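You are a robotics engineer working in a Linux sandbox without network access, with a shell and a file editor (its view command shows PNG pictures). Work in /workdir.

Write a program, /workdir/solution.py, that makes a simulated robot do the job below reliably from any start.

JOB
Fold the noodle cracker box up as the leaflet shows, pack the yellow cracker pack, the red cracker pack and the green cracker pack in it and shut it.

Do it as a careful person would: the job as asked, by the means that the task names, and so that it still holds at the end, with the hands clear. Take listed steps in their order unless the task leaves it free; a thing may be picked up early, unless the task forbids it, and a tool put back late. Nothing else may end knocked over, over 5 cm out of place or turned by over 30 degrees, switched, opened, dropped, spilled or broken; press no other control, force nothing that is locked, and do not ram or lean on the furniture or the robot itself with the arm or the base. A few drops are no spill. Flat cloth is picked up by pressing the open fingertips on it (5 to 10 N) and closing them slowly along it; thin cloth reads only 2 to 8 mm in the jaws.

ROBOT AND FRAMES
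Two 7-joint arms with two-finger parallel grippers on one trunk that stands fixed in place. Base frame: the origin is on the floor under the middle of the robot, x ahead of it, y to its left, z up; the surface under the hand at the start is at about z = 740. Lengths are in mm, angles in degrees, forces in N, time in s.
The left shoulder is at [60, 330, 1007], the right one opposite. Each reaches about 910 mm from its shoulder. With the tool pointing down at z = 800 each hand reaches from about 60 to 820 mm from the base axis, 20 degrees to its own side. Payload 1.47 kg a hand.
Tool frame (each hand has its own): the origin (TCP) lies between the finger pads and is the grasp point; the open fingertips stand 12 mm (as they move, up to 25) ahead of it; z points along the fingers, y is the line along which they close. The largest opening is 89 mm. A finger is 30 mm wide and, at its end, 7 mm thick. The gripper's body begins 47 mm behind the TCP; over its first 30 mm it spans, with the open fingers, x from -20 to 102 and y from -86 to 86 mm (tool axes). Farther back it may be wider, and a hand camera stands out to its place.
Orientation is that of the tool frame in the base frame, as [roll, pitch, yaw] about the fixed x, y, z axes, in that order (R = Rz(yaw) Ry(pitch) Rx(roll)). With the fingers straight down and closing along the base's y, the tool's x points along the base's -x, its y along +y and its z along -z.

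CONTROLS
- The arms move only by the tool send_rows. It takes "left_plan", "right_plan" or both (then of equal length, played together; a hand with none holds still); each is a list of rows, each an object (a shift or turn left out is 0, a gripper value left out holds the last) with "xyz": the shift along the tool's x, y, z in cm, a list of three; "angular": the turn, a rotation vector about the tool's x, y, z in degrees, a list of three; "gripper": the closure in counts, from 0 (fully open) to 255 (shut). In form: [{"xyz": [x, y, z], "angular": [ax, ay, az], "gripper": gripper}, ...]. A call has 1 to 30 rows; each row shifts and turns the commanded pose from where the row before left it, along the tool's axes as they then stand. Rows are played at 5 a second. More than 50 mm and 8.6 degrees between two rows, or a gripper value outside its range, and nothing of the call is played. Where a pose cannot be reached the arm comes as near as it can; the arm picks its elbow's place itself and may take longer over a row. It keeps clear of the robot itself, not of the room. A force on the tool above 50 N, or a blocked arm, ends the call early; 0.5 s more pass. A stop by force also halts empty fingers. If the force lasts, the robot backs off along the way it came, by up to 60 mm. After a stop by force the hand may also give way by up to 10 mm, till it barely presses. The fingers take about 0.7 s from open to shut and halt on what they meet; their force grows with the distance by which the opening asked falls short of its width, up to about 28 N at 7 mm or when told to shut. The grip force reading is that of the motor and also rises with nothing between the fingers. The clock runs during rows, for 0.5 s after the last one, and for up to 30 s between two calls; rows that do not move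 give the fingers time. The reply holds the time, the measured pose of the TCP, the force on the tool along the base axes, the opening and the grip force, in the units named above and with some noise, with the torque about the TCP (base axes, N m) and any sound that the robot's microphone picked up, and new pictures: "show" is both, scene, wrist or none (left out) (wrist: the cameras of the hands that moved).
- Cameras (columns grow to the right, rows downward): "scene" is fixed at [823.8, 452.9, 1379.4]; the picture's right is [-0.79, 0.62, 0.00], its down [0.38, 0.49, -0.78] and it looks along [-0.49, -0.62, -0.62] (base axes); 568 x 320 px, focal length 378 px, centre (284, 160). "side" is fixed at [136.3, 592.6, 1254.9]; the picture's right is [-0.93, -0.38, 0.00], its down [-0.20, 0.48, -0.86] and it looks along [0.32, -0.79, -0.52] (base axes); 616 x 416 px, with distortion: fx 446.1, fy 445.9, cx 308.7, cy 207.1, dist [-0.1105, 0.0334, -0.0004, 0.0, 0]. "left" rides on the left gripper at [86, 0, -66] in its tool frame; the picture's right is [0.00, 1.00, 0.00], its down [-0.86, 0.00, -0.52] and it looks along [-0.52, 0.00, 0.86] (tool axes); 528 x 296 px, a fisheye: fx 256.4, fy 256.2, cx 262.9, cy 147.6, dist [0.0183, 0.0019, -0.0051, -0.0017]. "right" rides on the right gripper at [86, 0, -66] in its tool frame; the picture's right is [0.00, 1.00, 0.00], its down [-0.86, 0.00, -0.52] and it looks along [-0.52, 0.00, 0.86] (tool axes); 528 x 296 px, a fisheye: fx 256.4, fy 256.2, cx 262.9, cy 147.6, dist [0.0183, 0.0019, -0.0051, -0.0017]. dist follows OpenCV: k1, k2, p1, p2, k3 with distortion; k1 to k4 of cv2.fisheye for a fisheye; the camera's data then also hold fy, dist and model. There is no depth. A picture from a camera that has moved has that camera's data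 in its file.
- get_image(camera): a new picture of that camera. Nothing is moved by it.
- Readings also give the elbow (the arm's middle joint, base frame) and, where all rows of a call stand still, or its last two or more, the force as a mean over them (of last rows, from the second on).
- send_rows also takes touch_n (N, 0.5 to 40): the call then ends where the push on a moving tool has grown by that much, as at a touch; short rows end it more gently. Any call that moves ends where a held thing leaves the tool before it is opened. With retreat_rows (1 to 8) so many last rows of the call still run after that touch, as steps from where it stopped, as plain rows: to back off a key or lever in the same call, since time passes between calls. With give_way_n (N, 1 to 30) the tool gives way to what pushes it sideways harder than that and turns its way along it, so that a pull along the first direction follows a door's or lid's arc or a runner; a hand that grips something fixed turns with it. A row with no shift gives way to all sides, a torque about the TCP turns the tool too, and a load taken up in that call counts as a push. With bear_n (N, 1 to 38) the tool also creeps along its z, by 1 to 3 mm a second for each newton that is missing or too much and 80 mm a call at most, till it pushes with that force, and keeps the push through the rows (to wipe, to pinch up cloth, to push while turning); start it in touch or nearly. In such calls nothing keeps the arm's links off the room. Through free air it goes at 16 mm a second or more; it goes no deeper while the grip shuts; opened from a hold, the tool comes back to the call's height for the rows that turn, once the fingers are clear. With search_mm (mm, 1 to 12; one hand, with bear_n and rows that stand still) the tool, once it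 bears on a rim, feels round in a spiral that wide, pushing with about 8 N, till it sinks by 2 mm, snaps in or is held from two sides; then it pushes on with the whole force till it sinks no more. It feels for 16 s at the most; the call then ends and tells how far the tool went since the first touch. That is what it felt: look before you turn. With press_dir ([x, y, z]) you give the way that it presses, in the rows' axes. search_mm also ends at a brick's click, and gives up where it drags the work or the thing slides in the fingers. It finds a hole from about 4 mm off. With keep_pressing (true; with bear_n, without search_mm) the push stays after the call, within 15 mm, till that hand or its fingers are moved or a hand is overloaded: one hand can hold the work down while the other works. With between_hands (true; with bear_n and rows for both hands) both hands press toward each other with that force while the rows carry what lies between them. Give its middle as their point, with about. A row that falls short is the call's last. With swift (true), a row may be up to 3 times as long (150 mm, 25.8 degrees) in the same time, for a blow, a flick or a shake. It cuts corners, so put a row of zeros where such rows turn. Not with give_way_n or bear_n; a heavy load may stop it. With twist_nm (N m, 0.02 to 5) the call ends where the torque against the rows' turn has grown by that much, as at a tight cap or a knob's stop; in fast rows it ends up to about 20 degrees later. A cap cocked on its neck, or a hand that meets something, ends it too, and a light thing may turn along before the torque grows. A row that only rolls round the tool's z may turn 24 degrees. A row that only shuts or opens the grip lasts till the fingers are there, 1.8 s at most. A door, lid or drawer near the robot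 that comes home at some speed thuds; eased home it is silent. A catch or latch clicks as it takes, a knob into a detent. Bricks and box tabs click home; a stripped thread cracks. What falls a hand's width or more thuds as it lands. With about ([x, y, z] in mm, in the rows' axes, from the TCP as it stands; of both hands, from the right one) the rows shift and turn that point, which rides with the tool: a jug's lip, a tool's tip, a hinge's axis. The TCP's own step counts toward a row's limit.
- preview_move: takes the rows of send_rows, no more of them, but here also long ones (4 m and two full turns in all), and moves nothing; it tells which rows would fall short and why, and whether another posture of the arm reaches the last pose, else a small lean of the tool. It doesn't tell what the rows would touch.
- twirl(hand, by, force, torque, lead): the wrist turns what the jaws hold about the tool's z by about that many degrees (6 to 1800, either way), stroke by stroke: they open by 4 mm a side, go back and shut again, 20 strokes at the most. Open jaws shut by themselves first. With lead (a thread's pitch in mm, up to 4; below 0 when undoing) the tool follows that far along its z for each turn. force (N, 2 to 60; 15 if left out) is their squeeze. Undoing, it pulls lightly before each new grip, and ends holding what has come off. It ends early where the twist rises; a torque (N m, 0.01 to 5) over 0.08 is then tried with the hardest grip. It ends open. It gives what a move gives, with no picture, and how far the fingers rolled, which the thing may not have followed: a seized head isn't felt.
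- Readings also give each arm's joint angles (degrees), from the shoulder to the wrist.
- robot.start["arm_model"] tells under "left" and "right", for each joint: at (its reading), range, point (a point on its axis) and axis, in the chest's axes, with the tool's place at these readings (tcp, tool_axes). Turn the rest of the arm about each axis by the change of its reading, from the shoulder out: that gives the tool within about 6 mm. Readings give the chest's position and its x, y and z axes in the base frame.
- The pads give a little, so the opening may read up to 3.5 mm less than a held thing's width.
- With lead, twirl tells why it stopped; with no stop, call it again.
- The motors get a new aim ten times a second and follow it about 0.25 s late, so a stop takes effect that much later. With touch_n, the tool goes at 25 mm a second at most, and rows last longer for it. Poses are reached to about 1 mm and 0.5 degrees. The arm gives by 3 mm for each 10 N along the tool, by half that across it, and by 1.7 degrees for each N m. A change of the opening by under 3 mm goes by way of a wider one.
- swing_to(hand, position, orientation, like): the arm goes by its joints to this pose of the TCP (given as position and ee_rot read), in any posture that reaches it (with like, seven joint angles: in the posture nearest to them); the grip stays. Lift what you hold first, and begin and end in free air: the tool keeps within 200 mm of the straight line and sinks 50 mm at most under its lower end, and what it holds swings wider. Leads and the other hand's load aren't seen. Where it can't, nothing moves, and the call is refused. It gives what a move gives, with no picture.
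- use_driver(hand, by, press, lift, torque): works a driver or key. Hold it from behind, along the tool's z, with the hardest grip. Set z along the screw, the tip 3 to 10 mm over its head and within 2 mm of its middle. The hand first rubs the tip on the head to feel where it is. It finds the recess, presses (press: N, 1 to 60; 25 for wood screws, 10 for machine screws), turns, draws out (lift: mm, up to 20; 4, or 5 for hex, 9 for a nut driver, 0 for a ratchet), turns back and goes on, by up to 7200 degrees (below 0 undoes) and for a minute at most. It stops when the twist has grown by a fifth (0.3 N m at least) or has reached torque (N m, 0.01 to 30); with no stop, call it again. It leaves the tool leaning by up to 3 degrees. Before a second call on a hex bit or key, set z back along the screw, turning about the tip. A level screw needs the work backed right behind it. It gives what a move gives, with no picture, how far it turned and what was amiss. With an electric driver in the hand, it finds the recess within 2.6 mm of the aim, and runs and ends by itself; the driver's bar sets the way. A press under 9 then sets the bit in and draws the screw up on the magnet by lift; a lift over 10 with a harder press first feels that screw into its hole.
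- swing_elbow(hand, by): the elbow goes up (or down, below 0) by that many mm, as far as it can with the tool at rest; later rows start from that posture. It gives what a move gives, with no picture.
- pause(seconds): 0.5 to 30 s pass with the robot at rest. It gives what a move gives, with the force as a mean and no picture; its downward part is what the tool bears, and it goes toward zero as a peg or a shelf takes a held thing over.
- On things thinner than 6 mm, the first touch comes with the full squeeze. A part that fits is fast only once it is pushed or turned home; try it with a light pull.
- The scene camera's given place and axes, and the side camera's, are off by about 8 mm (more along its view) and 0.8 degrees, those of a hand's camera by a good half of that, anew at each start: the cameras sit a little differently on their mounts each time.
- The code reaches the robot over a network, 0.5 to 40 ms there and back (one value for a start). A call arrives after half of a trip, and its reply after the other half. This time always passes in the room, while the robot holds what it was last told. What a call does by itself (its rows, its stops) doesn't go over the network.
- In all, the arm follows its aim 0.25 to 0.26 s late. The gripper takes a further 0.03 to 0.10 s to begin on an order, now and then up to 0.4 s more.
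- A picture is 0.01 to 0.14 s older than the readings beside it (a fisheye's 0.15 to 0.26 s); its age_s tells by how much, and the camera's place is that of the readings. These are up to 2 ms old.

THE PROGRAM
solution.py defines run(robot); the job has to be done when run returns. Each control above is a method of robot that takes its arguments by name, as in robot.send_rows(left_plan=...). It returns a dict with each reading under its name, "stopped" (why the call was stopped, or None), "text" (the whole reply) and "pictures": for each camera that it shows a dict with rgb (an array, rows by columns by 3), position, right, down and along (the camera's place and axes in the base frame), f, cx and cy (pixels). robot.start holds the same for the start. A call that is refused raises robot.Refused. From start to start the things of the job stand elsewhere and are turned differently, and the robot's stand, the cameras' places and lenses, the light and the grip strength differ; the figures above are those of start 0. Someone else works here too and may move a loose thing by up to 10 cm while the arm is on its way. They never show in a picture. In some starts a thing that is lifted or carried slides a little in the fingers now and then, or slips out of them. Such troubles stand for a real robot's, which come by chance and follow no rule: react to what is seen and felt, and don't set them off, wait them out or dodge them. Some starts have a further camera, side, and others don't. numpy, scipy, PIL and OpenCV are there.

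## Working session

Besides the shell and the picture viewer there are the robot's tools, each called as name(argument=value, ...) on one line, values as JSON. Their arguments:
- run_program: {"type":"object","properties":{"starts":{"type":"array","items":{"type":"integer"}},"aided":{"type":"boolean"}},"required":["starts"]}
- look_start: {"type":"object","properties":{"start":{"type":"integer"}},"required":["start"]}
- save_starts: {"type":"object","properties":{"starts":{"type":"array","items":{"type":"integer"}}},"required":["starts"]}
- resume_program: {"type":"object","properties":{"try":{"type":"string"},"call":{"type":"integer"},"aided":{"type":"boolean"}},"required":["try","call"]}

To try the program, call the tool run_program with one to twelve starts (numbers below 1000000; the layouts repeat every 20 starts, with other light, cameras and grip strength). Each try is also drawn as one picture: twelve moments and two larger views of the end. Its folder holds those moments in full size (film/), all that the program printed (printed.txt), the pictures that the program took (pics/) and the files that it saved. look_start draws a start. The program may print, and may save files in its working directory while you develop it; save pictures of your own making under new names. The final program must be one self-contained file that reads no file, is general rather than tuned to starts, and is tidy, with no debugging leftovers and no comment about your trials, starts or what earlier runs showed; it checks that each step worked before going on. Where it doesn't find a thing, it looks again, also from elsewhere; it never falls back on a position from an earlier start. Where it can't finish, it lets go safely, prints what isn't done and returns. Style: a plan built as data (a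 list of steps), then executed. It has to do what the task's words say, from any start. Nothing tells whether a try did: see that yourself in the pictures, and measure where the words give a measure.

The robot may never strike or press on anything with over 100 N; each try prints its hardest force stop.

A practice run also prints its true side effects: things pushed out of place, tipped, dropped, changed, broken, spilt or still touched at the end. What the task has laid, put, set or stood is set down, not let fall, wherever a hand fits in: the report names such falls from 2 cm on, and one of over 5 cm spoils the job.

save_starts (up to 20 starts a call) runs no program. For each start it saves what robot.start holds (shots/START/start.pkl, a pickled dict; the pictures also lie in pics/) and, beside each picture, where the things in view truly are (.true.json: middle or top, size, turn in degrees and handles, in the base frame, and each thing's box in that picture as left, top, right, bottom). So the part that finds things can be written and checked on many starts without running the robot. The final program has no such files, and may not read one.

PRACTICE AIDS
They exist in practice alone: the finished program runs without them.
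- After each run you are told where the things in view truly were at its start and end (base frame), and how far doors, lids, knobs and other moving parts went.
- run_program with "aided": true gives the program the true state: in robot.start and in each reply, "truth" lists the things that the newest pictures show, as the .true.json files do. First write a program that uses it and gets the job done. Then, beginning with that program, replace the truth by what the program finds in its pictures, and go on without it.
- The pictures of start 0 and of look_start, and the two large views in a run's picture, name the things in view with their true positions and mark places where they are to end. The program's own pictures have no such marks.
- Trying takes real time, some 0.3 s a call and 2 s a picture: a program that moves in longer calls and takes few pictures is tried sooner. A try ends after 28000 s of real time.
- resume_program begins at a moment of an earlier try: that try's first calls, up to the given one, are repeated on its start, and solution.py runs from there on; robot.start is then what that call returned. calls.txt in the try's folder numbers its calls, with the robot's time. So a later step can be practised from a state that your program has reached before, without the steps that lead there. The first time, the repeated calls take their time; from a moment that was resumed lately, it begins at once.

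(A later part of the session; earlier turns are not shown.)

```bash
cd /workdir; sed -n '/^## 1/,/^!!/p' runs/049_start2/log.txt | cut -c1-200;  sed -n '/^## 1/,/^## 2/p' runs/048_start2/log.txt | cut -c1-160; sed -n '/^## 1/,/^## 2/p' runs/049_start8/log.txt | cut -c1-160
```

```text
## 1 slide the blank to where both hands reach it call 8 t 8 frame [425.1 -71.  740. ] 6.0 box[ 5.7 -1.6]0 
  9   14 slide_blank:1023 L[-124.   160.5  101.6] F[-0.  -0.2  0.1] w0 R[ 145.7 -164.2  101.8] F[-0.8  0.4 -0.5] w0 box[ 5.7 -1.6]0 
 10   15 slide_blank:1024 L[-122.7  161.4    5.7] F[-0.2  0.   0. ] w0 R[ 146.6 -164.3    7.4] F[ 0.  -0.8  0.5] w0 box[ 5.7 -1.6]0 
 11   16 slide_blank:1027 L[-122.2  158.9    3.7] F[-0.2 -0.2  0.3] w0 R[ 147.6 -163.9    3.6] F[0.5 0.8 0.1] w0 box[ 5.7 -1.6]0 
 12   17 slide_blank:1027 L[-123.7  158.9    2.6] F[0.6 0.1 0.5] w0 R[ 147.2 -163.2    2.1] F[ 0.9 -0.6 -0.6] w0 box[ 5.7 -1.6]0 
 13   18 slide_blank:1027 L[-123.9  158.9    0.2] F[ 0.7  0.9 -0.3] w0 R[ 147.3 -162.7   -0.1] F[-0.8 -0.2  0.8] w0 box[ 5.7 -1.6]0 
 14   19 slide_blank:1027 L[-123.9  158.9   -0.2] F[-3.3  3.3  8.9] w0 R[ 147.3 -162.7   -0.1] F[-0.3  0.1  2.8] w0 box[ 5.7 -1.6]0 
 15   21 slide_blank:1036 L[-115.1  150.4   -0.1] F[-0.1 -0.4 -0.2] w0 R[ 126.2 -153.3   -0.1] F[-1.4 -0.4  2. ] w0 box[-1.   1.1]0  STOP row 7 (left hand): the force on the tool passed its limit a
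!! Could not slide the blank to where both hands reach it: stopped in row 7 (left hand): the force on the tool passed its limit at 50 N (the readings are from after the stop); the commanded pose is no
## 1 slide the blank to where both hands reach it call 8 t 8 frame [425.1 -71.  740. ] 6.0 box[ 5.8 -1.6]0 
  9   14 slide_blank:1014 L[-123.8  160.4  101.8] F[ 0.1 -0.   0. ] w0 R[ 146.6 -163.6  102.4] F[-0.4  0.7 -0.4] w0 box[ 5.8 -1.6]0 
 10   15 slide_blank:1015 L[-123.3  161.4    4.8] F[-0.4  0.   0.1] w0 R[ 147.3 -163.5    7.5] F[-0.7  0.3  0.8] w0 box[ 5.8 -1.6]0 
 11   16 slide_blank:1018 L[-123.   158.5    4.2] F[ 0.2 -0.5  0.3] w0 R[ 147.7 -164.5    2.7] F[ 0.4 -0.7 -0.7] w0 box[ 5.8 -1.6]0 
 12   17 slide_blank:1018 L[-122.6  158.7    1.8] F[-0.3  0.6  0. ] w0 R[ 146.2 -163.8    0.7] F[-0.2 -0.2  0. ] w0 box[ 5.8 -1.6]0 
 13   18 slide_blank:1018 L[-122.9  159.1   -0.3] F[-1.3  1.5  4.4] w0 R[ 146.2 -164.    -0.1] F[-0.5 -0.3  1. ] w0 box[ 5.8 -1.6]0 
 14   19 slide_blank:1018 L[-123.   159.1   -0.3] F[-0.8  1.4  3.5] w0 R[ 146.3 -164.    -0.1] F[-1.4 -0.1  4.6] w0 box[ 5.8 -1.6]0 
 15   21 slide_blank:1027 L[-113.8  149.2   -0.2] F[-6.3  7.  11.4] w0 R[ 125.5 -155.    -0. ] F[ 4.  -2.7  3.2] w0 box[-1.2 -0.9]0 
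 16   24 slide_blank:1035 L[-110.6  151.4   -0. ] F[1.2 9.1 9.7] w0 R[ 125.5 -154.1    0.1] F[ 4.  -3.4  2. ] w0 box[1.1 0.9]-1 
 17   25 slide_blank:1036 L[-114.5  149.7    2.3] F[-0.  -0.1  0.8] w0 R[ 129.6 -155.6    2.7] F[ 0.6 -0.2 -0.3] w0 box[ 3.9 -1.3]0/1 
 18   27 slide_blank:1037 L[-114.5  148.9   98. ] F[ 0.6  0.9 -1.5] w0 R[ 127.9 -156.7   99.6] F[-0.4 -0.9 -0.9] w0 box[3.1 0.7]0 
 19   28 slide_blank:1040 L[  1.1 129.4 150.1] F[-0.4  0.7  0.3] w0 box[3.1 0.7]0 
 20   30 find_box:886     R[   0.8 -119.8  189.7] F[-0.6 -0.3  0.7] w0 box[3.1 0.7]0 
  V2 r share 0.98 n149 0.1s doubt[4.5 4.2 0.5] err[2.8 5.6]-0.7
## 2 calibrate the hand cameras call 21 t 30 frame [ 390.3 -123.2  740.1] 4.3 box[-2.8 -5.6]1 
## 1 slide the blank to where both hands reach it call 8 t 12 frame [ 503.9 -139.8  740. ] 4.7 box[-3.8  2.1]-1 
  9   18 slide_blank:1023 L[-121.   159.6  104.4] F[-0.1  0.5  0.8] w0 R[ 146.8 -164.   103.7] F[-0.5  0.3 -0.6] w0 box[-3.8  2.1]-1 
 10   20 slide_blank:1024 L[-120.8  159.5    9.7] F[ 0.4 -0.3  0.4] w0 R[ 145.6 -163.2    7.2] F[-0.2  0.4 -0.5] w0 box[-3.8  2.1]-1 
 11   21 slide_blank:1027 L[-122.7  159.7    2.4] F[0.  0.2 0.2] w0 R[ 147.9 -163.7    3.7] F[ 0.2  0.4 -0.2] w0 box[-3.8  2.1]-1 
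 12   22 slide_blank:1027 L[-122.4  159.7    1.8] F[ 0.8  0.4 -1.2] w0 R[ 147.5 -163.8    1.3] F[-0.5 -0.4  0.3] w0 box[-3.8  2.1]-1 
 13   23 slide_blank:1027 L[-122.2  159.7    0.2] F[-0.4 -0.8  0.1] w0 R[ 147.7 -163.7    0.2] F[ 0.1  0.7 -1.4] w0 box[-3.8  2.1]-1 
 14   24 slide_blank:1027 L[-122.2  159.8   -0.2] F[-1.5  1.6  8. ] w0 R[ 147.8 -163.7   -0.3] F[-1.4 -0.1  3. ] w0 box[-3.8  2.1]-1 
 15   26 slide_blank:1036 L[-113.7  150.8   -0.3] F[-6.7  7.6 12. ] w0 R[ 125.9 -154.9    0.1] F[ 2.1 -3.1  3. ] w0 box[-1.9 -0. ]-1 
 16   30 slide_blank:1044 L[-109.8  149.2   -0.4] F[ 2.5  7.  14.7] w0 R[ 128.9 -153.9   -0.1] F[ 4.7 -3.3  3.6] w0 box[4.  0.1]0 
 17   31 slide_blank:1045 L[-113.6  151.4    0.6] F[-0.  -0.2  0.5] w0 R[ 129.7 -154.4    0.3] F[-1.1 -0.  -0.3] w0 box[4.  0.1]0 
 18   32 slide_blank:1046 L[-111.9  152.    95.9] F[ 0.7  1.1 -0.6] w0 R[ 130.1 -154.9   96.3] F[0.6 1.  0. ] w0 box[ 5. -0.]0 
 19   33 slide_blank:1049 L[ -1.3 129.3 150.3] F[-0.4 -0.6 -0.5] w0 box[ 5. -0.]0 
 20   35 find_box:895     R[  -0.4 -120.9  189.6] F[ 0.2 -0.5  1.3] w0 box[ 5. -0.]0 
  V2 r share 0.98 n143 0.1s doubt[4.6 4.2 0.5] err[-1.8 -4. ]0.0
## 2 calibrate the hand cameras call 21 t 35 frame [ 388.6 -166.1  739.9] 5.0 box[1.8 3.9]-0 
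## 10 move the box to where both hands reach the lid call 243 t 350 frame [ 401.  -166.   739.9] 7.0 box[0. 0.]0 WT=82 NBE=-38 FBE?-36
244  356 clear_hands:950  L[ -1.2 130.  149.7] F[-0.3 -0.1  0.3] w0 R[ -18.1 -248.5  149.3] F[ 0.7 -0.3  0. ] w0 box[0. 0.]0 WT=82 NBE?-38 FBE?-36
245  357 find_box:895     L[ 30.7 108.9 134.6] F[-0.7  0.3  0.1] w30 box[0. 0.]0 WT=82 NBE?-38 FBE?-36
  V28 l share 0.90 n163 0.1s doubt[0.3 0.3 0.1] err[1.1 0.7]0.3 FBE-35
247  358 pinch_front:978  L[-1.  83.1 61.7] F[ 0.5 -0.3  0. ] w29 box[-1.1 -0.7]-0 WT=82 NBE?-38 FBE?-36
248  359 pinch_front:978  L[ 0.1 83.5 63. ] F[0.  0.2 0.3] w29 box[-1.1 -0.7]-0 WT=82 NBE?-38 FBE?-36
249  361 pinch_front:979  L[ 0.1 83.8 18.3] F[-0.  -0.3 -1. ] w29 box[-1.1 -0.7]-0 WT=82 NBE?-38 FBE?-36
250  363 pinch_front:980  L[ 0.8 83.3 18.7] F[-0.1  0.1 -0. ] w10 box[-2.1 -0.6]-0 WT=82 NBE?-38 FBE?-36
251  364 carry_box:1056   L[ 1.4 83.6 18.6] F[-0.4  0.1 -0.1] w10 box[-1.   0.1]0 WT=82 NBE?-38 FBE=-36
252  366 let_go:943       L[ 1.4 83.6 18.7] F[ 0.3 -0.3 -0. ] w28 box[-1.   0.1]0 WT=80 NBE?-38 FBE=-36
253  367 let_go:945       L[-0.2 83.2 99.1] F[-0.1  0.1  0.1] w28 box[-1.   0.1]0 WT=80 NBE?-38 FBE?-36
254  368 find_box:895     L[ 30.3 109.6 135.8] F[0.2 0.2 0.7] w33 box[-1.   0.1]0 WT=80 NBE?-38 FBE?-36
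  V29 l share 0.89 n166 0.1s doubt[0.3 0.3 0.1] err[-0.3  0.6]0.1 FBE-35
## 11 turn in the near back ear call 255 t 368 frame [ 390.6 -109.4  739.9] 5.1 box[ 0.3 -0.6]-0 WT=80 NBE?-38 FBE?-36
256  369 clear_hands:950  L[  0.2 130.6 149.5] F[-0.8 -0.2  1.3] w0 R[ -20.3 -249.7  149.8] F[-0.6  0.9  0. ] w0 box[ 0.3 -0.6]-0 WT=80 NBE?-38 FBE?-36
257  370 find_box:895     L[ 30.5 109.4 136. ] F[ 0.1 -0.5 -0.2] w30 box[ 0.3 -0.6]-0 WT=80 NBE?-38 FBE?-36
  V30 l share 0.88 n163 0.1s doubt[0.3 0.3 0.1] err[0.4 1.1]0.2 FBE-35
259  372 pinch_front:978  L[-0.6 81.9 61.7] F[ 0.5 -0.1  0.9] w29 box[-0.4 -1.1]-0 WT=80 NBE?-38 FBE?-36
260  372 pinch_front:978  L[ 0.3 83.7 61.7] F[-0.5 -0.4  0.3] w29 box[-0.4 -1.1]-0 WT=80 NBE?-38 FBE?-36
261  375 pinch_front:979  L[ 0.4 84.5 17.4] F[-0.4  0.2  0.4] w29 box[-0.4 -1.1]-0 WT=80 NBE?-38 FBE?-36
262  376 pinch_front:980  L[ 0.4 84.4 17.3] F[-0.2  0.2 -0.2] w10 box[-0.2  0.9]-0 WT=80 NBE?-38 FBE?-36
263  380 find_box:895     R[-105.2 -138.7  125.6] F[ 0.   0.4 -0.2] w60 box[-0.2  0.9]-0 WT=80 NBE=-38 FBE?-36
  V31 r share 0.73 n164 0.1s doubt[0.4 0.4 0.1] err[-0.  -0.5]0.6 NBE-39(-38)
265  382 fold_ear:1146    R[-139.5  -76.9   61. ] F[-0.6 -0.4  0.6] w59 box[0.  0.5]-1 WT=80 NBE=-38 FBE?-36
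266  383 fold_ear:1146    R[-139.4  -77.    61.1] F[ 0.8  0.4 -0.2] w59 box[0.  0.5]-1 WT=80 NBE=-38 FBE?-36
267  389 fold_ear:1147    R[-95.5 -59.4  21.8] F[-0.2 -0.6 -0.6] w14 box[0.  0.5]0 WT=80 NBE=164 FBE?-36
268  390 fold_ear:1149    R[-94.5 -59.3  87.3] F[ 0.1 -0.  -0.4] w18 box[0.  0.5]0 WT=80 NBE=87 FBE?-36
269  391 find_box:895     R[-94.3 -59.  100.5] F[ 0.2  0.3 -0.1] w18 box[0.  0.5]0 WT=80 NBE=87 FBE?-36
270  394 find_box:895     R[-106.6 -139.9  124.4] F[0.4 0.1 0.1] w60 box[0.  0.5]-1 WT=80 NBE=87 FBE?-36
  V32 r share 0.72 n147 0.4s doubt[0.4 0.4 0.1] err[ 0.1 -0.4]0.7 NBE*36(87)! BAD
## 12 turn in the far back ear call 271 t 394 frame [ 391.  -108.   739.9] 5.0 box[0. 0.]0 WT=80 NBE=87 FBE?-36
272  396 find_box:895     R[  64.6 -140.   124.7] F[ 0.4  0.2 -0.4] w60 box[0. 0.]0 WT=80 NBE?87 FBE=-36
  V33 r share 0.81 n280 0.1s doubt[0.2 0.3 0.1] err[-0.3 -0.5]0.4
274  399 fold_ear:1146    R[139.4 -76.1  61.1] F[ 0.2 -0.3 -1. ] w58 box[0.3 0.5]-0 WT=79 NBE=87 FBE=-36
275  400 fold_ear:1146    R[138.7 -77.6  61.1] F[0.4 0.2 0.5] w58 box[0.3 0.5]1 WT=79 NBE=87 FBE=-36
276  406 fold_ear:1147    R[ 94.8 -58.9  21.2] F[ 2.2 -1.6 -1.2] w12 box[-0.7  0.6]-0/1 WT=79 NBE=87 FBE=166 BW=-1
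277  407 fold_ear:1149    R[ 93.3 -58.9  86.1] F[-0.5  0.3  0.3] w18 box[0.3 0.5]-0 WT=79 NBE=87 FBE=87
278  408 find_box:895     R[ 92.8 -59.   99.9] F[-0.1  0.1 -0.1] w18 box[0.3 0.5]-0 WT=79 NBE=87 FBE=87
279  411 find_box:895     R[  64.4 -140.   124.7] F[ 0.7 -0.8 -0.6] w60 box[0.3 0.5]-0 WT=79 NBE?87 FBE=87
  V34 r share 0.79 n291 0.4s doubt[0.2 0.3 0.1] err[ 0.6 -0.8]0.4 FBE*85(87)
## 13 crease the far wing call 280 t 411 frame [ 391.7 -108.7  739.9] 5.4 box[-0.6  0.8]-0 WT=79 NBE?87 FBE=87
281  413 let_go:943       L[ 0.4 84.2 17.4] F[0.3 0.2 0.2] w28 box[-0.6  0.8]-0 WT=78 NBE?87 FBE=87
282  414 let_go:945       L[  0.   83.8 100. ] F[ 0.5 -0.4  0.1] w28 box[-0.6  0.8]-0 WT=78 NBE?87 FBE=87
283  417 clear_hands:950  L[  0.6 128.7 150.1] F[-0.6 -0.8 -0.2] w0 R[ -20.4 -249.7  150.2] F[ 0.3 -0.1  0.1] w0 box[-0.6  0.8]-0 WT=78 NBE?87 FBE?87
284  419 hold_down:959    R[ 122.1 -206.6  126.1] F[0.5 0.2 0.4] w70 box[-0.6  0.8]-0 WT=78 NBE?87 FBE=87
285  423 hold_down:962    L[ -30.6 -173.3   64.5] F[-0.2  0.   0. ] w0 box[-0.6  0.8]-0 WT=78 NBE=87 FBE=87
286  425 hold_down:963    L[ -30.2 -175.8   10.4] F[ 0.5 -0.3  0.2] w0 box[-0.6  0.8]-0 WT=78 NBE=87 FBE=87
287  426 hold_down:964    L[ -30.2 -175.4   10.2] F[-0.1  0.  -0.3] w0 box[-0.6  0.8]-0 WT=78 NBE=87 FBE=87
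288  427 hold_down:964    L[ -30.  -175.6   11.4] F[0.3 0.3 0. ] w0 box[-0.6  0.8]-0 WT=78 NBE=87 FBE=87
289  429 keep_pressi:684  L[ -29.7 -177.     5.4] F[-2.6  5.8 24. ] w0 box[-0.7 -0.2]1 WT=78 NBE=87 FBE=87
290  431 find_box:895     R[ 122.6 -204.7  123.9] F[-0.9  0.3  0.3] w70 box[-0.7 -0.2]1 WT=78 NBE=87 FBE=87
  V35 r share 0.88 n92 0.1s doubt[0.7 0.5 0.2] err[ 2.1 -0. ]-0.8
292  433 catch_edge:752   R[ 109.3 -205.     5.3] F[ 0.7 -0.3  0.8] w70 box[-2.1  0. ]1 WT=78 NBE=87 FBE=87
293  434 catch_edge:752   R[ 109.5 -205.2    6.1] F[-0.  -0.1 -1. ] w70 box[-2.1  0. ]1 WT=78 NBE=87 FBE=87
294  435 catch_edge:753   R[ 107.3 -204.8    3.7] F[-0.1  0.3 -0.5] w70 box[-2.1  0. ]1 WT=78 NBE=87 FBE=87
295  436 catch_edge:753   R[ 107.2 -204.7    3.3] F[-0.1 -0.8  0.6] w70 box[-2.1  0. ]1 WT=78 NBE=87 FBE=87
296  437 catch_edge:757   R[ 100.9 -204.5    3.3] F[ 3.1 -0.2  0.8] w71 box[-2.1  0. ]1 WT=78 NBE=87 FBE=87
297  438 catch_edge:757   R[ 100.1 -204.4    3.5] F[ 8.9 -0.3  0.1] w72 box[-1.1 -0.1]-0 WT=78 NBE=87 FBE=87 FWG=1
298  439 catch_edge:757   R[  98.7 -205.7    3.9] F[11.1 -0.9  1.2] w72 box[-2.2 -1. ]-0 WT=78 NBE=87 FBE=87 FWG=1
299  439 catch_edge:757   R[  97.1 -206.4    3.9] F[13.8 -2.3 -0.4] w73 box[-2.3 -2. ]-0 WT=77 NBE=87 FBE=87 FWG=2
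300  440 catch_edge:757   R[  97.  -206.3    3.7] F[13.6 -3.2  0.3] w73 box[-2.3 -2. ]-0 WT=77 NBE=87 FBE=87 FWG=2
301  442 pry:776          R[  94.5 -207.1    7.3] F[15.4 -2.9 -0.2] w74 box[-4.3 -1.8]-0 WT=77 NBE=87 FBE=87 FWG=7
302  443 pry:776          R[  92.9 -207.3   14.8] F[14.8 -4.1  0.1] w73 box[-4.3 -1.8]-0 WT=77 NBE=87 FBE=87 FWG=18
303  444 pry:776          R[  89.9 -207.1   21.2] F[13.4 -4.1  2.3] w73 box[-4.3 -1.8]-0 WT=77 NBE=87 FBE=87 FWG=28
304  445 pry:776          R[  85.8 -207.3   27.1] F[13.3 -3.5  4.2] w73 box[-4.3 -1.8]-0 WT=77 NBE=87 FBE=87 FWG=39
305  446 pry:781          R[ 112.9 -205.1   39.2] F[ 0.1 -0.1 -0.7] w70 box[-4.3 -1.8]-0 WT=77 NBE=87 FBE=87 FWG=14
306  447 find_box:895     R[ 111.4 -205.3  100.1] F[-0.7  0.8 -0.2] w70 box[-4.3 -1.8]-0 WT=77 NBE=87 FBE=87 FWG=14
307  448 find_box:895     R[ 123.1 -204.2  125.7] F[-0.2  0.1  0.1] w70 box[-4.3 -1.8]-0 WT=77 NBE=87 FBE=87 FWG=14
  V36 r share 0.87 n86 0.1s doubt[0.8 0.5 0.2] err[1.9 0. ]-0.3
309  450 catch_edge:752   R[ 109.3 -206.3    5.5] F[ 1.1 -0.4 -0.5] w70 box[-1.9 -0. ]0 WT=77 NBE=87 FBE=87 FWG=14
310  451 catch_edge:752   R[ 110.7 -204.4    7. ] F[-0.  -0.5  0.1] w70 box[-1.9 -0. ]0 WT=77 NBE=87 FBE=87 FWG=14
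311  452 catch_edge:753   R[ 108.8 -204.1    4.8] F[-0.1 -0.3  0.2] w70 box[-1.9 -0. ]0 WT=77 NBE=87 FBE=87 FWG=14
312  453 catch_edge:753   R[ 108.  -205.2    4.6] F[-0.2 -0.3 -0.3] w70 box[-1.9 -0. ]0 WT=77 NBE=87 FBE=87 FWG=14
313  454 catch_edge:757   R[  99.7 -204.5    3.8] F[ 0.7 -0.5 -0.2] w70 box[-1.9 -0. ]0 WT=77 NBE=87 FBE=87 FWG=14
314  455 catch_edge:757   R[  98.8 -204.9    5.1] F[3.  0.7 0.5] w71 box[-1.9 -0. ]0 WT=77 NBE=87 FBE=87 FWG=16
315  456 catch_edge:757   R[  98.5 -204.9    5.1] F[5.3 0.1 1.1] w72 box[-1.9 -0. ]0 WT=77 NBE=87 FBE=87 FWG=16
316  458 stand_up:797     R[  67.6 -204.5   32.5] F[4.4 1.1 2.3] w71 box[-1.9 -0. ]0 WT=77 NBE=87 FBE=87 FWG=81
317  459 fold_over:813    R[  70.9 -204.6   34.5] F[ 4.  -0.  -1.3] w41 box[-0.9 -0.1]0 WT=77 NBE=87 FBE=87 FWG=101
318  461 fold_over:823    R[ 100.9 -204.3   78.1] F[-0.1  0.3  0.3] w60 box[-0.9 -0.1]0 WT=77 NBE=87 FBE=87 FWG=51
319  462 find_box:895     R[  99.8 -204.7  100. ] F[-0.1 -0.4 -0.2] w60 box[-0.9 -0.1]0 WT=77 NBE=87 FBE=87 FWG=51
320  463 find_box:895     R[ 123.8 -205.3  125.9] F[-0.1  0.8 -0.3] w70 box[-0.9 -0.1]0 WT=77 NBE=87 FBE=87 FWG=51
  V37 r share 0.78 n91 0.2s doubt[0.8 0.5 0.3] err[2.2 0.2]-0.0 FWG*55(51)
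## 14 crease the near wing call 321 t 463 frame [ 392.2 -110.6  739.9] 5.0 box[-2.2 -0.2]0 WT=77 NBE=87 FBE=87 FWG=51
322  464 let_go:944       L[ -31.  -170.7   15. ] F[0.  0.3 0.7] w0 box[-2.2 -0.2]0 WT=77 NBE=87 FBE=87 FWG=51
323  465 let_go:945       L[ -30.6 -171.4  100.3] F[0.2 0.3 0.7] w0 box[-2.2 -0.2]0 WT=77 NBE=87 FBE=87 FWG=51
324  468 clear_hands:950  L[  0.6 131.4 151. ] F[ 0.5 -0.1  0.7] w0 R[ -20.6 -250.1  149.3] F[ 0.6 -1.1  0.4] w0 box[-2.2 -0.2]0 WT=77 NBE?87 FBE?87 FWG=51
325  469 hold_down:959    R[-121.7 -204.4  124.5] F[0. 0. 0.] w70 box[-2.2 -0.2]0 WT=77 NBE=87 FBE?87 FWG?51
326  473 hold_down:962    L[  29.2 -174.7   64.4] F[0.3 0.4 0.2] w0 box[-2.2 -0.2]0 WT=77 NBE=87 FBE=87 FWG=51
327  476 hold_down:963    L[  29.8 -175.6   10.5] F[0.1 0.3 0.6] w0 box[-2.2 -0.2]0 WT=77 NBE=87 FBE=87 FWG=51
328  477 hold_down:964    L[  29.8 -175.4   10.5] F[-0.2  0.  -0.1] w0 box[-2.2 -0.2]0 WT=77 NBE=87 FBE=87 FWG=51
329  478 hold_down:964    L[  30.  -175.4   10.7] F[ 0.2 -0.2  0.6] w0 box[-2.2 -0.2]0 WT=77 NBE=87 FBE=87 FWG=51
330  480 keep_pressi:684  L[  31.3 -177.4    5.3] F[-3.1  6.5 23.8] w0 box[-2.4 -2.2]0 WT?77 NBE=86 FBE=87 FWG=51
331  481 find_box:895     R[-122.  -205.2  126.3] F[-0.3 -0.3 -0.3] w70 box[-1.4 -2.3]0 WT?77 NBE=86 FBE=87 FWG=51
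  V38 r share 0.80 n89 0.1s doubt[0.9 0.5 0.2] err[0.6 0.1]-0.3
333  483 catch_edge:752   R[-108.6 -204.8    5.7] F[-0.2 -0.5 -0.1] w70 box[-0.6 -0.1]0 WT?77 NBE=86 FBE=87 FWG=51 rj4=178.9
334  484 catch_edge:752   R[-110.2 -204.9    6. ] F[ 1.1 -0.2 -0.1] w70 box[-0.6 -0.1]0 WT?77 NBE=86 FBE=87 FWG=51 rj4=179.3
335  485 catch_edge:753   R[-108.1 -204.7    4. ] F[-0.1 -0.1 -0.4] w70 box[-0.6 -0.1]0 WT?77 NBE=86 FBE=87 FWG=51 rj4=178.9
336  485 catch_edge:753   R[-108.  -205.5    3.5] F[0.5 0.2 1.1] w70 box[-0.6 -0.1]0 WT?77 NBE=86 FBE=87 FWG=51 rj4=178.8
337  487 catch_edge:757   R[-102.  -205.6    3.3] F[-3.2  1.2  3.3] w71 box[-0.6 -0.1]0 WT?77 NBE=86 FBE=87 FWG=51 rj4=177.2
338  488 catch_edge:757   R[-101.  -205.6    2.9] F[-8.5 -3.   2.4] w72 box[-0.6 -0.1]0 WT?77 NBE=86 FBE=87 FWG=51
339  488 catch_edge:757   R[ -99.3 -205.7    2.9] F[-10.8  -1.9   3.8] w72 box[ 0.4 -0.1]0 WT?77 NBE=86 FBE=87 FWG=51
340  489 catch_edge:757   R[ -96.7 -205.7    3.3] F[-9.8 -1.1  1. ] w72 box[ 3.4 -0.4]0 WT?77 NBE=86 FBE=87 FWG=51
341  490 catch_edge:757   R[ -95.1 -206.1    3.1] F[-12.2  -3.6   0.3] w72 box[ 4.4 -0.5]0 WT?77 NBE=86 FBE=87 NW=1 FWG=51
342  491 pry:776          R[ -91.8 -205.9    6.6] F[-14.4  -1.7  -0.4] w73 box[6.5 0.4]0 WT?77 NBE=86 FBE=87 NW=6 FWG=51
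343  492 pry:776          R[ -90.4 -206.1   13.3] F[-14.   -2.2  -1.7] w73 box[6.5 0.4]0 WT?77 NBE=86 FBE=87 NW=16 FWG=51
344  494 pry:776          R[ -87.3 -205.9   19.4] F[-15.6  -2.3   1.7] w74 box[6.5 0.4]0 WT?77 NBE=86 FBE=87 NW=25 FWG=51
345  495 pry:776          R[ -84.1 -206.    24.4] F[-15.6  -2.4   3.5] w74 box[6.5 0.4]0 WT?77 NBE=86 FBE=87 NW=34 FWG=51
346  496 pry:781          R[-113.6 -205.8   37.3] F[ 0.2  0.6 -0.4] w70 box[6.5 0.4]0 WT?77 NBE=86 FBE=87 NW=12 FWG=51 rj4=179.4
347  497 find_box:895     R[-113.  -206.1   99.2] F[ 0.   0.1 -0.5] w70 box[6.5 0.4]0 WT?77 NBE=86 FBE=87 NW=12 FWG=51
348  498 find_box:895     R[-122.4 -204.8  126. ] F[-0.1  0.4  0.3] w70 box[6.5 0.4]0 WT?77 NBE=86 FBE=87 NW=12 FWG=51
  V39 r share 0.68 n103 0.1s doubt[0.9 0.5 0.2] err[ 0.8 -1.2]-0.1
350  500 catch_edge:752   R[-110.4 -204.5    7.4] F[0.  0.1 1.4] w70 box[-0.8  1.2]0 WT?77 NBE=86 FBE=87 NW=12 FWG=51 rj4=177.5
351  500 catch_edge:752   R[-109.  -204.9    6.7] F[-0.1 -0.6  0.3] w70 box[-0.8  1.2]0 WT?77 NBE=86 FBE=87 NW=12 FWG=51 rj4=177.9
352  501 catch_edge:753   R[-106.8 -204.6    3.9] F[-0.2  0.6  0.3] w70 box[-0.8  1.2]0 WT?77 NBE=86 FBE=87 NW=12 FWG=51 rj4=177.5
353  502 catch_edge:753   R[-108.8 -204.7    4. ] F[0.6 0.7 0.1] w70 box[-0.8  1.2]0 WT?77 NBE=86 FBE=87 NW=12 FWG=51 rj4=177.4
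354  503 catch_edge:757   R[-100.2 -204.9    4.7] F[-0.7 -0.5 -0.1] w70 box[-0.8  1.2]0 WT?77 NBE=86 FBE=87 NW=12 FWG=51
355  504 catch_edge:757   R[ -99.5 -205.4    5.1] F[-4.7 -2.7  0.6] w71 box[-0.8  1.2]0 WT?77 NBE=86 FBE=87 NW=12 FWG=51
356  505 catch_edge:757   R[ -99.2 -205.3    5.2] F[-6.7 -3.2  0.6] w72 box[-0.8  1.2]0 WT?77 NBE=86 FBE=87 NW=13 FWG=51
357  508 stand_up:797     R[ -66.5 -204.9   32.7] F[-3.6 -2.1  2.4] w71 box[-0.8  1.2]0 WT?77 NBE=86 FBE=87 NW=82 FWG=51
358  509 fold_over:813    R[ -71.9 -205.2   31.3] F[-4.1  0.4 -2.3] w41 box[-0.8  1.2]0 WT?77 NBE=86 FBE=87 NW=100 FWG=51
359  510 fold_over:823    R[-101.3 -205.    77.9] F[-1.1 -0.   0.2] w60 box[-0.8  1.2]0 WT?77 NBE=86 FBE=87 NW=49 FWG=51
360  511 find_box:895     R[-102.2 -205.3  100. ] F[0.5 0.2 0.6] w60 box[-0.8  1.2]0 WT?77 NBE=86 FBE=87 NW=49 FWG=51
361  512 find_box:895     R[-121.3 -204.7  125.1] F[ 0.7  0.  -0.2] w71 box[-0.8  1.2]0 WT?77 NBE=86 FBE=87 NW=49 FWG=51
  V40 r share 0.81 n88 0.4s doubt[1.  0.5 0.3] err[ 0.1 -0.6]0.1 NW*49(49)
## 15 crease the flap call 362 t 512 frame [ 398.1 -112.5  739.9] 5.1 box[-0.1  0.6]-0 WT?77 NBE=86 FBE=87 NW=49 FWG=51
363  514 let_go:944       L[  22.5 -170.5   10.7] F[ 0.2 -0.1 -0.4] w0 box[-4.9  3. ]-0 WT=77 NBE=86 FBE=87 NW=49 FWG=51
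364  515 let_go:945       L[  21.3 -170.2   99.6] F[0.5 0.7 0.6] w0 box[-4.9  3. ]-0 WT=77 NBE=86 FBE=87 NW=49 FWG=51
365  519 clear_hands:950  L[  0.8 129.6 152.2] F[-0.4 -0.3  0.2] w0 R[ -20.7 -250.2  150.2] F[ 0.1 -0.1 -0.5] w0 box[-4.9  3. ]-0 WT=77 NBE?86 FBE?87 NW=49 FWG=
366  522 hold_down:959    R[  -0.7 -323.   126.2] F[0.8 0.5 1. ] w70 box[-4.9  3. ]-0 WT=77 NBE?86 FBE?87 NW=49 FWG=51
367  526 hold_down:962    L[   0.8 -184.7   67.5] F[ 0.6 -0.9 -0.6] w0 box[-4.9  3. ]-0 WT=77 NBE=86 FBE=87 NW=49 FWG=51
368  529 hold_down:963    L[  -0.8 -184.8    9.4] F[ 0.  -0.8 -0.2] w0 box[-4.9  3. ]-0 WT=77 NBE=86 FBE=87 NW=49 FWG=51
369  530 hold_down:964    L[  -0.6 -184.8    9.4] F[0.  0.  0.1] w0 box[-4.9  3. ]-0 WT=77 NBE=86 FBE=87 NW=49 FWG=51
370  531 hold_down:964    L[   0.1 -183.8   10.3] F[-0.1 -0.2 -0.8] w0 box[-4.9  3. ]-0 WT=77 NBE=86 FBE=87 NW=49 FWG=51
371  533 keep_pressi:684  L[   1.1 -186.8    5.3] F[-2.5  4.1 23.5] w0 box[-4.   1.9]-0 WT=77 NBE=86 FBE=87 NW=49 FWG=51
372  535 find_box:895     R[   0.6 -322.5  123.9] F[-0.4 -0.6 -0.3] w70 box[-4.   1.9]-0 WT=77 NBE=86 FBE=87 NW=49 FWG=51
  V41 r share 0.94 n88 0.1s doubt[0.7 0.3 0.2] err[ 1.8 -0.2]-0.5
374  537 catch_edge:752   R[   0.1 -310.6    5.9] F[ 0.2 -0.1  0.7] w70 box[-1.8  0.2]0 WT=77 NBE=86 FBE=87 NW=49 FWG=51
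375  538 catch_edge:752   R[  -0.3 -310.8    5.8] F[-0.6  0.1 -0.5] w70 box[-1.8  0.2]0 WT=77 NBE=86 FBE=87 NW=49 FWG=51
376  539 catch_edge:753   R[   0.4 -309.3    3.6] F[-0.5 -0.7  0.5] w70 box[-1.8  0.2]0 WT=77 NBE=86 FBE=87 NW=49 FWG=51
377  539 catch_edge:753   R[   0.4 -308.6    3.5] F[-0.2 -0.3  1.7] w70 box[-1.8  0.2]0 WT=77 NBE=86 FBE=87 NW=49 FWG=51
378  541 catch_edge:757   R[  -0.6 -301.8    3.3] F[ 0.1 -5.1  3.5] w72 box[-1.8  0.2]0 WT=77 NBE=86 FBE=87 NW=49 FWG=51
379  542 catch_edge:757   R[  -0.4 -300.9    3.2] F[  0.6 -11.7   2.2] w73 box[-1.8  0.2]0 WT=77 NBE=86 FBE=87 NW=49 FWG=51
380  543 catch_edge:757   R[  -0.8 -300.1    3.2] F[ -1.  -14.4   1.4] w74 box[-0.8  0.1]0 WT=77 NBE=86 FBE=87 NW=49 FWG=51
381  544 pry:776          R[  -0.7 -299.8    6.8] F[ -0.2 -15.7   0.2] w73 box[-0.8  0.1]0 WT=77 NBE=86 FBE=87 NW=49 FWG=51 FL=5
382  545 pry:776          R[  -0.9 -298.    14.3] F[  0.1 -15.1  -0.8] w73 box[-0.8  0.1]0 WT=77 NBE=86 FBE=87 NW=49 FWG=51 FL=16
383  546 pry:776          R[  -0.7 -294.8   22.1] F[ -0.3 -12.6   2.2] w73 box[-0.8  0.1]0 WT=77 NBE=86 FBE=87 NW=49 FWG=51 FL=29
384  547 pry:776          R[  -0.5 -289.5   28.9] F[ -3.5 -14.3   5.8] w74 box[-0.8  0.1]0 WT=77 NBE=86 FBE=87 NW=49 FWG=51 FL=41
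385  548 pry:781          R[  -0.9 -312.9   38. ] F[ 0.2 -0.4  0.7] w70 box[-0.8  0.1]0 WT=77 NBE=86 FBE=87 NW=49 FWG=51 FL=15
386  549 find_box:895     R[  -1.5 -313.2   99. ] F[-0.3 -0.8 -0.2] w70 box[-0.8  0.1]0 WT=77 NBE=86 FBE=87 NW=49 FWG=51 FL=15
387  550 find_box:895     R[  -0.1 -322.5  126. ] F[-0.4 -0.2 -0.1] w70 box[-0.8  0.1]0 WT=77 NBE=86 FBE=87 NW=49 FWG=51 FL=15
  V42 r share 0.92 n86 0.1s doubt[0.7 0.3 0.2] err[1.3 0.1]-0.6
389  552 catch_edge:752   R[   0.7 -311.2    6.9] F[ 0.1 -0.5 -0.9] w70 box[-1.3 -0.1]1 WT=77 NBE=86 FBE=87 NW=49 FWG=51 FL=15
390  552 catch_edge:752   R[   0.1 -310.6    6.6] F[ 0.1  0.7 -0.7] w70 box[-1.3 -0.1]1 WT=77 NBE=86 FBE=87 NW=49 FWG=51 FL=15
391  554 catch_edge:753   R[  -0.3 -308.9    4.7] F[0.9 0.3 0.5] w70 box[-1.3 -0.1]1 WT=77 NBE=86 FBE=87 NW=49 FWG=51 FL=15
392  554 catch_edge:753   R[   0.6 -308.3    4.1] F[ 0.4 -0.5  0.3] w70 box[-1.3 -0.1]1 WT=77 NBE=86 FBE=87 NW=49 FWG=51 FL=15
393  555 catch_edge:757   R[   0.9 -300.     4.8] F[ 0.8 -1.4 -0.7] w71 box[-1.3 -0.1]1 WT=77 NBE=86 FBE=87 NW=49 FWG=51 FL=17
394  556 catch_edge:757   R[   0.9 -299.4    4.4] F[ 0.1 -4.   1.4] w71 box[-1.3 -0.1]1 WT=77 NBE=86 FBE=87 NW=49 FWG=51 FL=16
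395  557 catch_edge:757   R[   1.  -298.8    4.8] F[ 0.4 -9.1  1.1] w72 box[-1.3 -0.1]1 WT=77 NBE=86 FBE=87 NW=49 FWG=51 FL=17
396  560 stand_up:797     R[  -0.7 -271.5   29.7] F[  2.5 -21.6  -8.8] w69 box[-1.3 -0.1]1 WT=77 NBE=86 FBE=87 NW=49 FWG=51 FL=78
397  562 fold_over:812    R[   0.3 -259.1   26. ] F[ -1.3 -19.8   0.2] w39 box[-1.3 -0.1]1 WT=77 NBE=86 FBE=87 NW=49 FWG=51 FL=132
398  563 fold_over:813    R[   0.9 -250.7   15.6] F[ -2.4 -22.2   9.3] w40 box[-1.3 -0.1]1 WT=77 NBE=86 FBE=87 NW=49 FWG=51 FL=159
399  564 fold_over:820    R[   1.6 -249.6   10.4] F[ -3.6 -19.6   9.3] w40 box[-1.2  0.9]1 WT=77 NBE=86 FBE=87 NW=49 FWG=51 FL=170
400  569 fold_over:821    L[   5.8 -187.8    5.9] F[-5.4 16.3 24.3] w0 R[   1.7 -249.5   10.4] F[ -3.1 -19.4   9.4] w40 box[-1.2  0.9]1 WT=77 NBE=86 FBE=87 NW=4
401  571 fold_over:823    R[   1.1 -300.1   77.6] F[-0.5 -0.6  0.3] w61 box[-0.3 -0.2]1 WT=77 NBE=86 FBE=87 NW=49 FWG=51 FL=99
402  572 find_box:895     R[  -0.2 -300.2   99.2] F[-0.6  0.3 -0.5] w61 box[-0.3 -0.2]1 WT=77 NBE=86 FBE=87 NW=49 FWG=51 FL=99
403  573 find_box:895     R[   0.5 -322.4  125.4] F[ 1.1  0.  -0.2] w70 box[-0.3 -0.2]1 WT=77 NBE=86 FBE=87 NW=49 FWG=51 FL=99
  V43 r share 0.80 n143 0.3s doubt[0.6 0.2 0.2] err[ 1.  -0.3]-0.8 FL*98(99)
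## 16 raise the back wall and the lid call 404 t 573 frame [ 397.  -111.2  739.9] 4.2 box[-1.   0.3]1 WT=77 NBE=86 FBE=87 NW=49 FWG=51 FL=99
405  574 let_go:944       L[   2.8 -183.4   12.8] F[-0.4 -0.7 -0.5] w0 box[-1.9  1.4]1 WT=77 NBE=86 FBE=87 NW=49 FWG=51 FL=99
406  575 let_go:945       L[   2.9 -182.7   99.8] F[-0.5 -0.1 -0.5] w0 box[-1.9  1.4]1 WT=77 NBE=86 FBE=87 NW=49 FWG=51 FL=99
407  578 clear_hands:950  L[  0.8 130.5 149.5] F[ 0.2 -0.4  0.3] w0 R[ -20.2 -250.   149.3] F[ 0.3  0.6 -0.1] w0 box[-1.9  1.4]1 WT=77 NBE?86 FBE?87 NW=49 FWG=5
408  579 find_box:895     L[ 84.9 109.9 135.7] F[0.3 0.2 0. ] w30 box[-1.9  1.4]1 WT=77 NBE?86 FBE?87 NW=49 FWG=51 FL=99
  V44 l share 0.91 n216 0.1s doubt[0.2 0.4 0.1] err[-0.1 -0.2]-0.5 FBE85 FWG50(51) FL95(99) NBE87 NW49(49)
410  581 pinch_front:978  L[54.6 83.2 60.6] F[-0.4  0.5  0.7] w29 box[0.1 0.2]0 WT=77 NBE?86 FBE=87 NW=49 FWG?51 FL=99
411  582 pinch_front:978  L[54.9 82.1 62.9] F[ 0.2 -0.1  0.6] w29 box[0.1 0.2]0 WT=77 NBE?86 FBE=87 NW=49 FWG?51 FL=99
412  584 pinch_front:979  L[54.4 82.2 18.2] F[-0.3 -0.1 -0.9] w29 box[0.1 0.2]0 WT=77 NBE?86 FBE=87 NW=49 FWG?51 FL=99
413  586 pinch_front:980  L[55.3 82.8 18. ] F[0.1 0.2 0.1] w10 box[ 0.  -0.8]0 WT=77 NBE?86 FBE=87 NW=49 FWG?51 FL=99
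414  588 raise_back_:1260 R[-105.4 -220.6  129.6] F[ 0.8  0.2 -0.8] w70 box[ 0.  -0.8]0 WT=77 NBE?86 FBE=87 NW=49 FWG?51 FL=99
415  592 find_box:895     R[-104.2 -200.   130. ] F[ 0.2 -0.4  0. ] w70 box[ 0.  -0.8]0 WT=77 NBE=86 FBE=87 NW=49 FWG?51 FL?99
  V45 r share 0.93 n113 0.1s doubt[0.8 0.5 0.2] err[ 1.9 -0.3]-0.7 FL97 NW48(49)
417  594 raise_back_:1269 R[-105.6 -247.7   89.3] F[ 0.6 -0.8  0.7] w70 box[-1.9  0.2]1 WT=77 NBE?86 FBE=87 NW=49 FWG?51 FL=99 STOP row 5 (right hand): the arm 
!! Could not raise the back wall and the lid: stopped in row 5 (right hand): the arm was blocked (forearm on something outside); the commanded pose is now the m
418  595 let_go:943       L[52.5 83.4 18.9] F[-0.2  0.1  0.3] w28 box[-1.9  0.2]1 WT=75 NBE?86 FBE=87 NW=49 FWG?51 FL=99
419  596 let_go:945       L[ 52.2  84.1 100.6] F[-0.1 -0.4 -0.1] w28 box[-1.9  0.2]1 WT=75 NBE=86 FBE=87 NW=49 FWG?51 FL=99
420  597 let_go:945       R[-105.7 -247.1  100.2] F[ 0.4  0.1 -0.1] w70 box[-1.9  0.2]1 WT=75 NBE=86 FBE=87 NW=49 FWG?51 FL=99
421  603 clear_hands:950  L[  0.5 129.9 150.3] F[ 0.5 -0.1  0.7] w0 R[ -20.4 -250.6  150.2] F[-0.5  0.   0.3] w0 box[-1.9  0.2]1 WT=75 NBE?86 FBE?87 NW=49 FWG=5
422  604 find_box:895     L[ 29.1  80.2 188.6] F[-0.2 -0.6 -0.2] w60 box[-1.9  0.2]1 WT=75 NBE?86 FBE?87 NW=49 FWG=51 FL=99
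  V46 l share 0.88 n242 0.1s doubt[0.6 0.2 0.2] err[0.  0.1]-0.5 FBE86 FWG50(51) FL95(99) NBE86 NW48(49)
424  606 clear_hands:950  L[  1.6 131.2 151.7] F[-0.8 -0.2 -0.2] w0 R[ -19.4 -249.7  149.9] F[-0.3 -0.4 -0.2] w0 box[-0.  -0.1]1 WT=75 NBE?86 FBE?87 NW=49 FWG=5
425  607 find_box:895     L[ 84.9 109.7 134.2] F[ 0.  -0.7 -0.8] w30 box[-0.  -0.1]1 WT=75 NBE?86 FBE?87 NW=49 FWG=51 FL=99
  V47 l share 0.90 n220 0.1s doubt[0.2 0.4 0.1] err[-0.3  0.8]-0.4 FBE87 FWG50(51) FL98(99) NBE87 NW46(49)
427  608 pinch_front:978  L[54.4 82.8 61.7] F[ 0.3 -0.6  0.6] w29 box[ 0.3 -0.8]0 WT=75 NBE?86 FBE=87 NW=49 FWG?51 FL=99
428  609 pinch_front:978  L[55.1 83.2 62.2] F[ 0.1  0.3 -0.5] w29 box[ 0.3 -0.8]0 WT=75 NBE?86 FBE=87 NW=49 FWG?51 FL=99
429  612 pinch_front:979  L[55.3 83.  17.5] F[0.  0.1 0.2] w29 box[ 0.3 -0.8]0 WT=75 NBE?86 FBE=87 NW=49 FWG?51 FL=99
430  613 pinch_front:980  L[55.4 83.  17.3] F[ 0.2  0.1 -0.1] w9 box[-0.7 -0.7]-1 WT=75 NBE?86 FBE=87 NW=49 FWG?51 FL=99
431  616 raise_back_:1260 R[-105.2 -220.8  130. ] F[-0.3  0.7 -0.2] w70 box[-0.7 -0.7]-1 WT=75 NBE?86 FBE=87 NW=49 FWG?51 FL=99
432  619 find_box:895     R[-104.2 -199.   129.4] F[-0.2  0.2  0.8] w70 box[-0.7 -0.7]-1 WT=75 NBE=86 FBE=87 NW=49 FWG?51 FL?99
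  V48 r share 0.93 n111 0.1s doubt[0.8 0.6 0.2] err[2.1 0.3]0.0 FL98 NW48(49)
434  621 raise_back_:1269 R[-106.6 -250.4   88.6] F[0.7 0.5 1.3] w70 box[-3.1 -0.3]-0 WT=75 NBE?86 FBE=87 NW=49 FWG?51 FL=99 STOP row 5 (right hand): the arm wa
!! Could not raise the back wall and the lid: stopped in row 5 (right hand): the arm was blocked (forearm on something outside); the commanded pose is now the m
435  622 let_go:943       L[52.5 83.1 18.1] F[-0.5 -0.1  0.1] w28 box[-2.1 -0.3]-0 WT=74 NBE?86 FBE=87 NW=49 FWG?51 FL=99
436  624 let_go:945       L[52.  83.5 99.1] F[-0.  -0.4 -0.3] w28 box[-2.1 -0.3]-0 WT=74 NBE=86 FBE=87 NW=49 FWG?51 FL=99
437  624 let_go:945       R[-107.1 -249.9   99.4] F[ 0.1 -0.6 -0.5] w70 box[-2.1 -0.3]-0 WT=74 NBE=86 FBE=87 NW=49 FWG?51 FL=99
!! Not done: raise the back wall and the lid; pack the yellow pack; pack the red pack; make room between them; pack the green pack; move the box to where both h
## end 624  box[-2.1 -0.3]-0 WT=74 NBE=86 FBE=87 NW=49 FWG?51 FL=99 {'yellow': (array([-73.5, 211.2,   0.1]), 0), 'red': (array([-116.5,  356.5,    0.1]), 0), '
```

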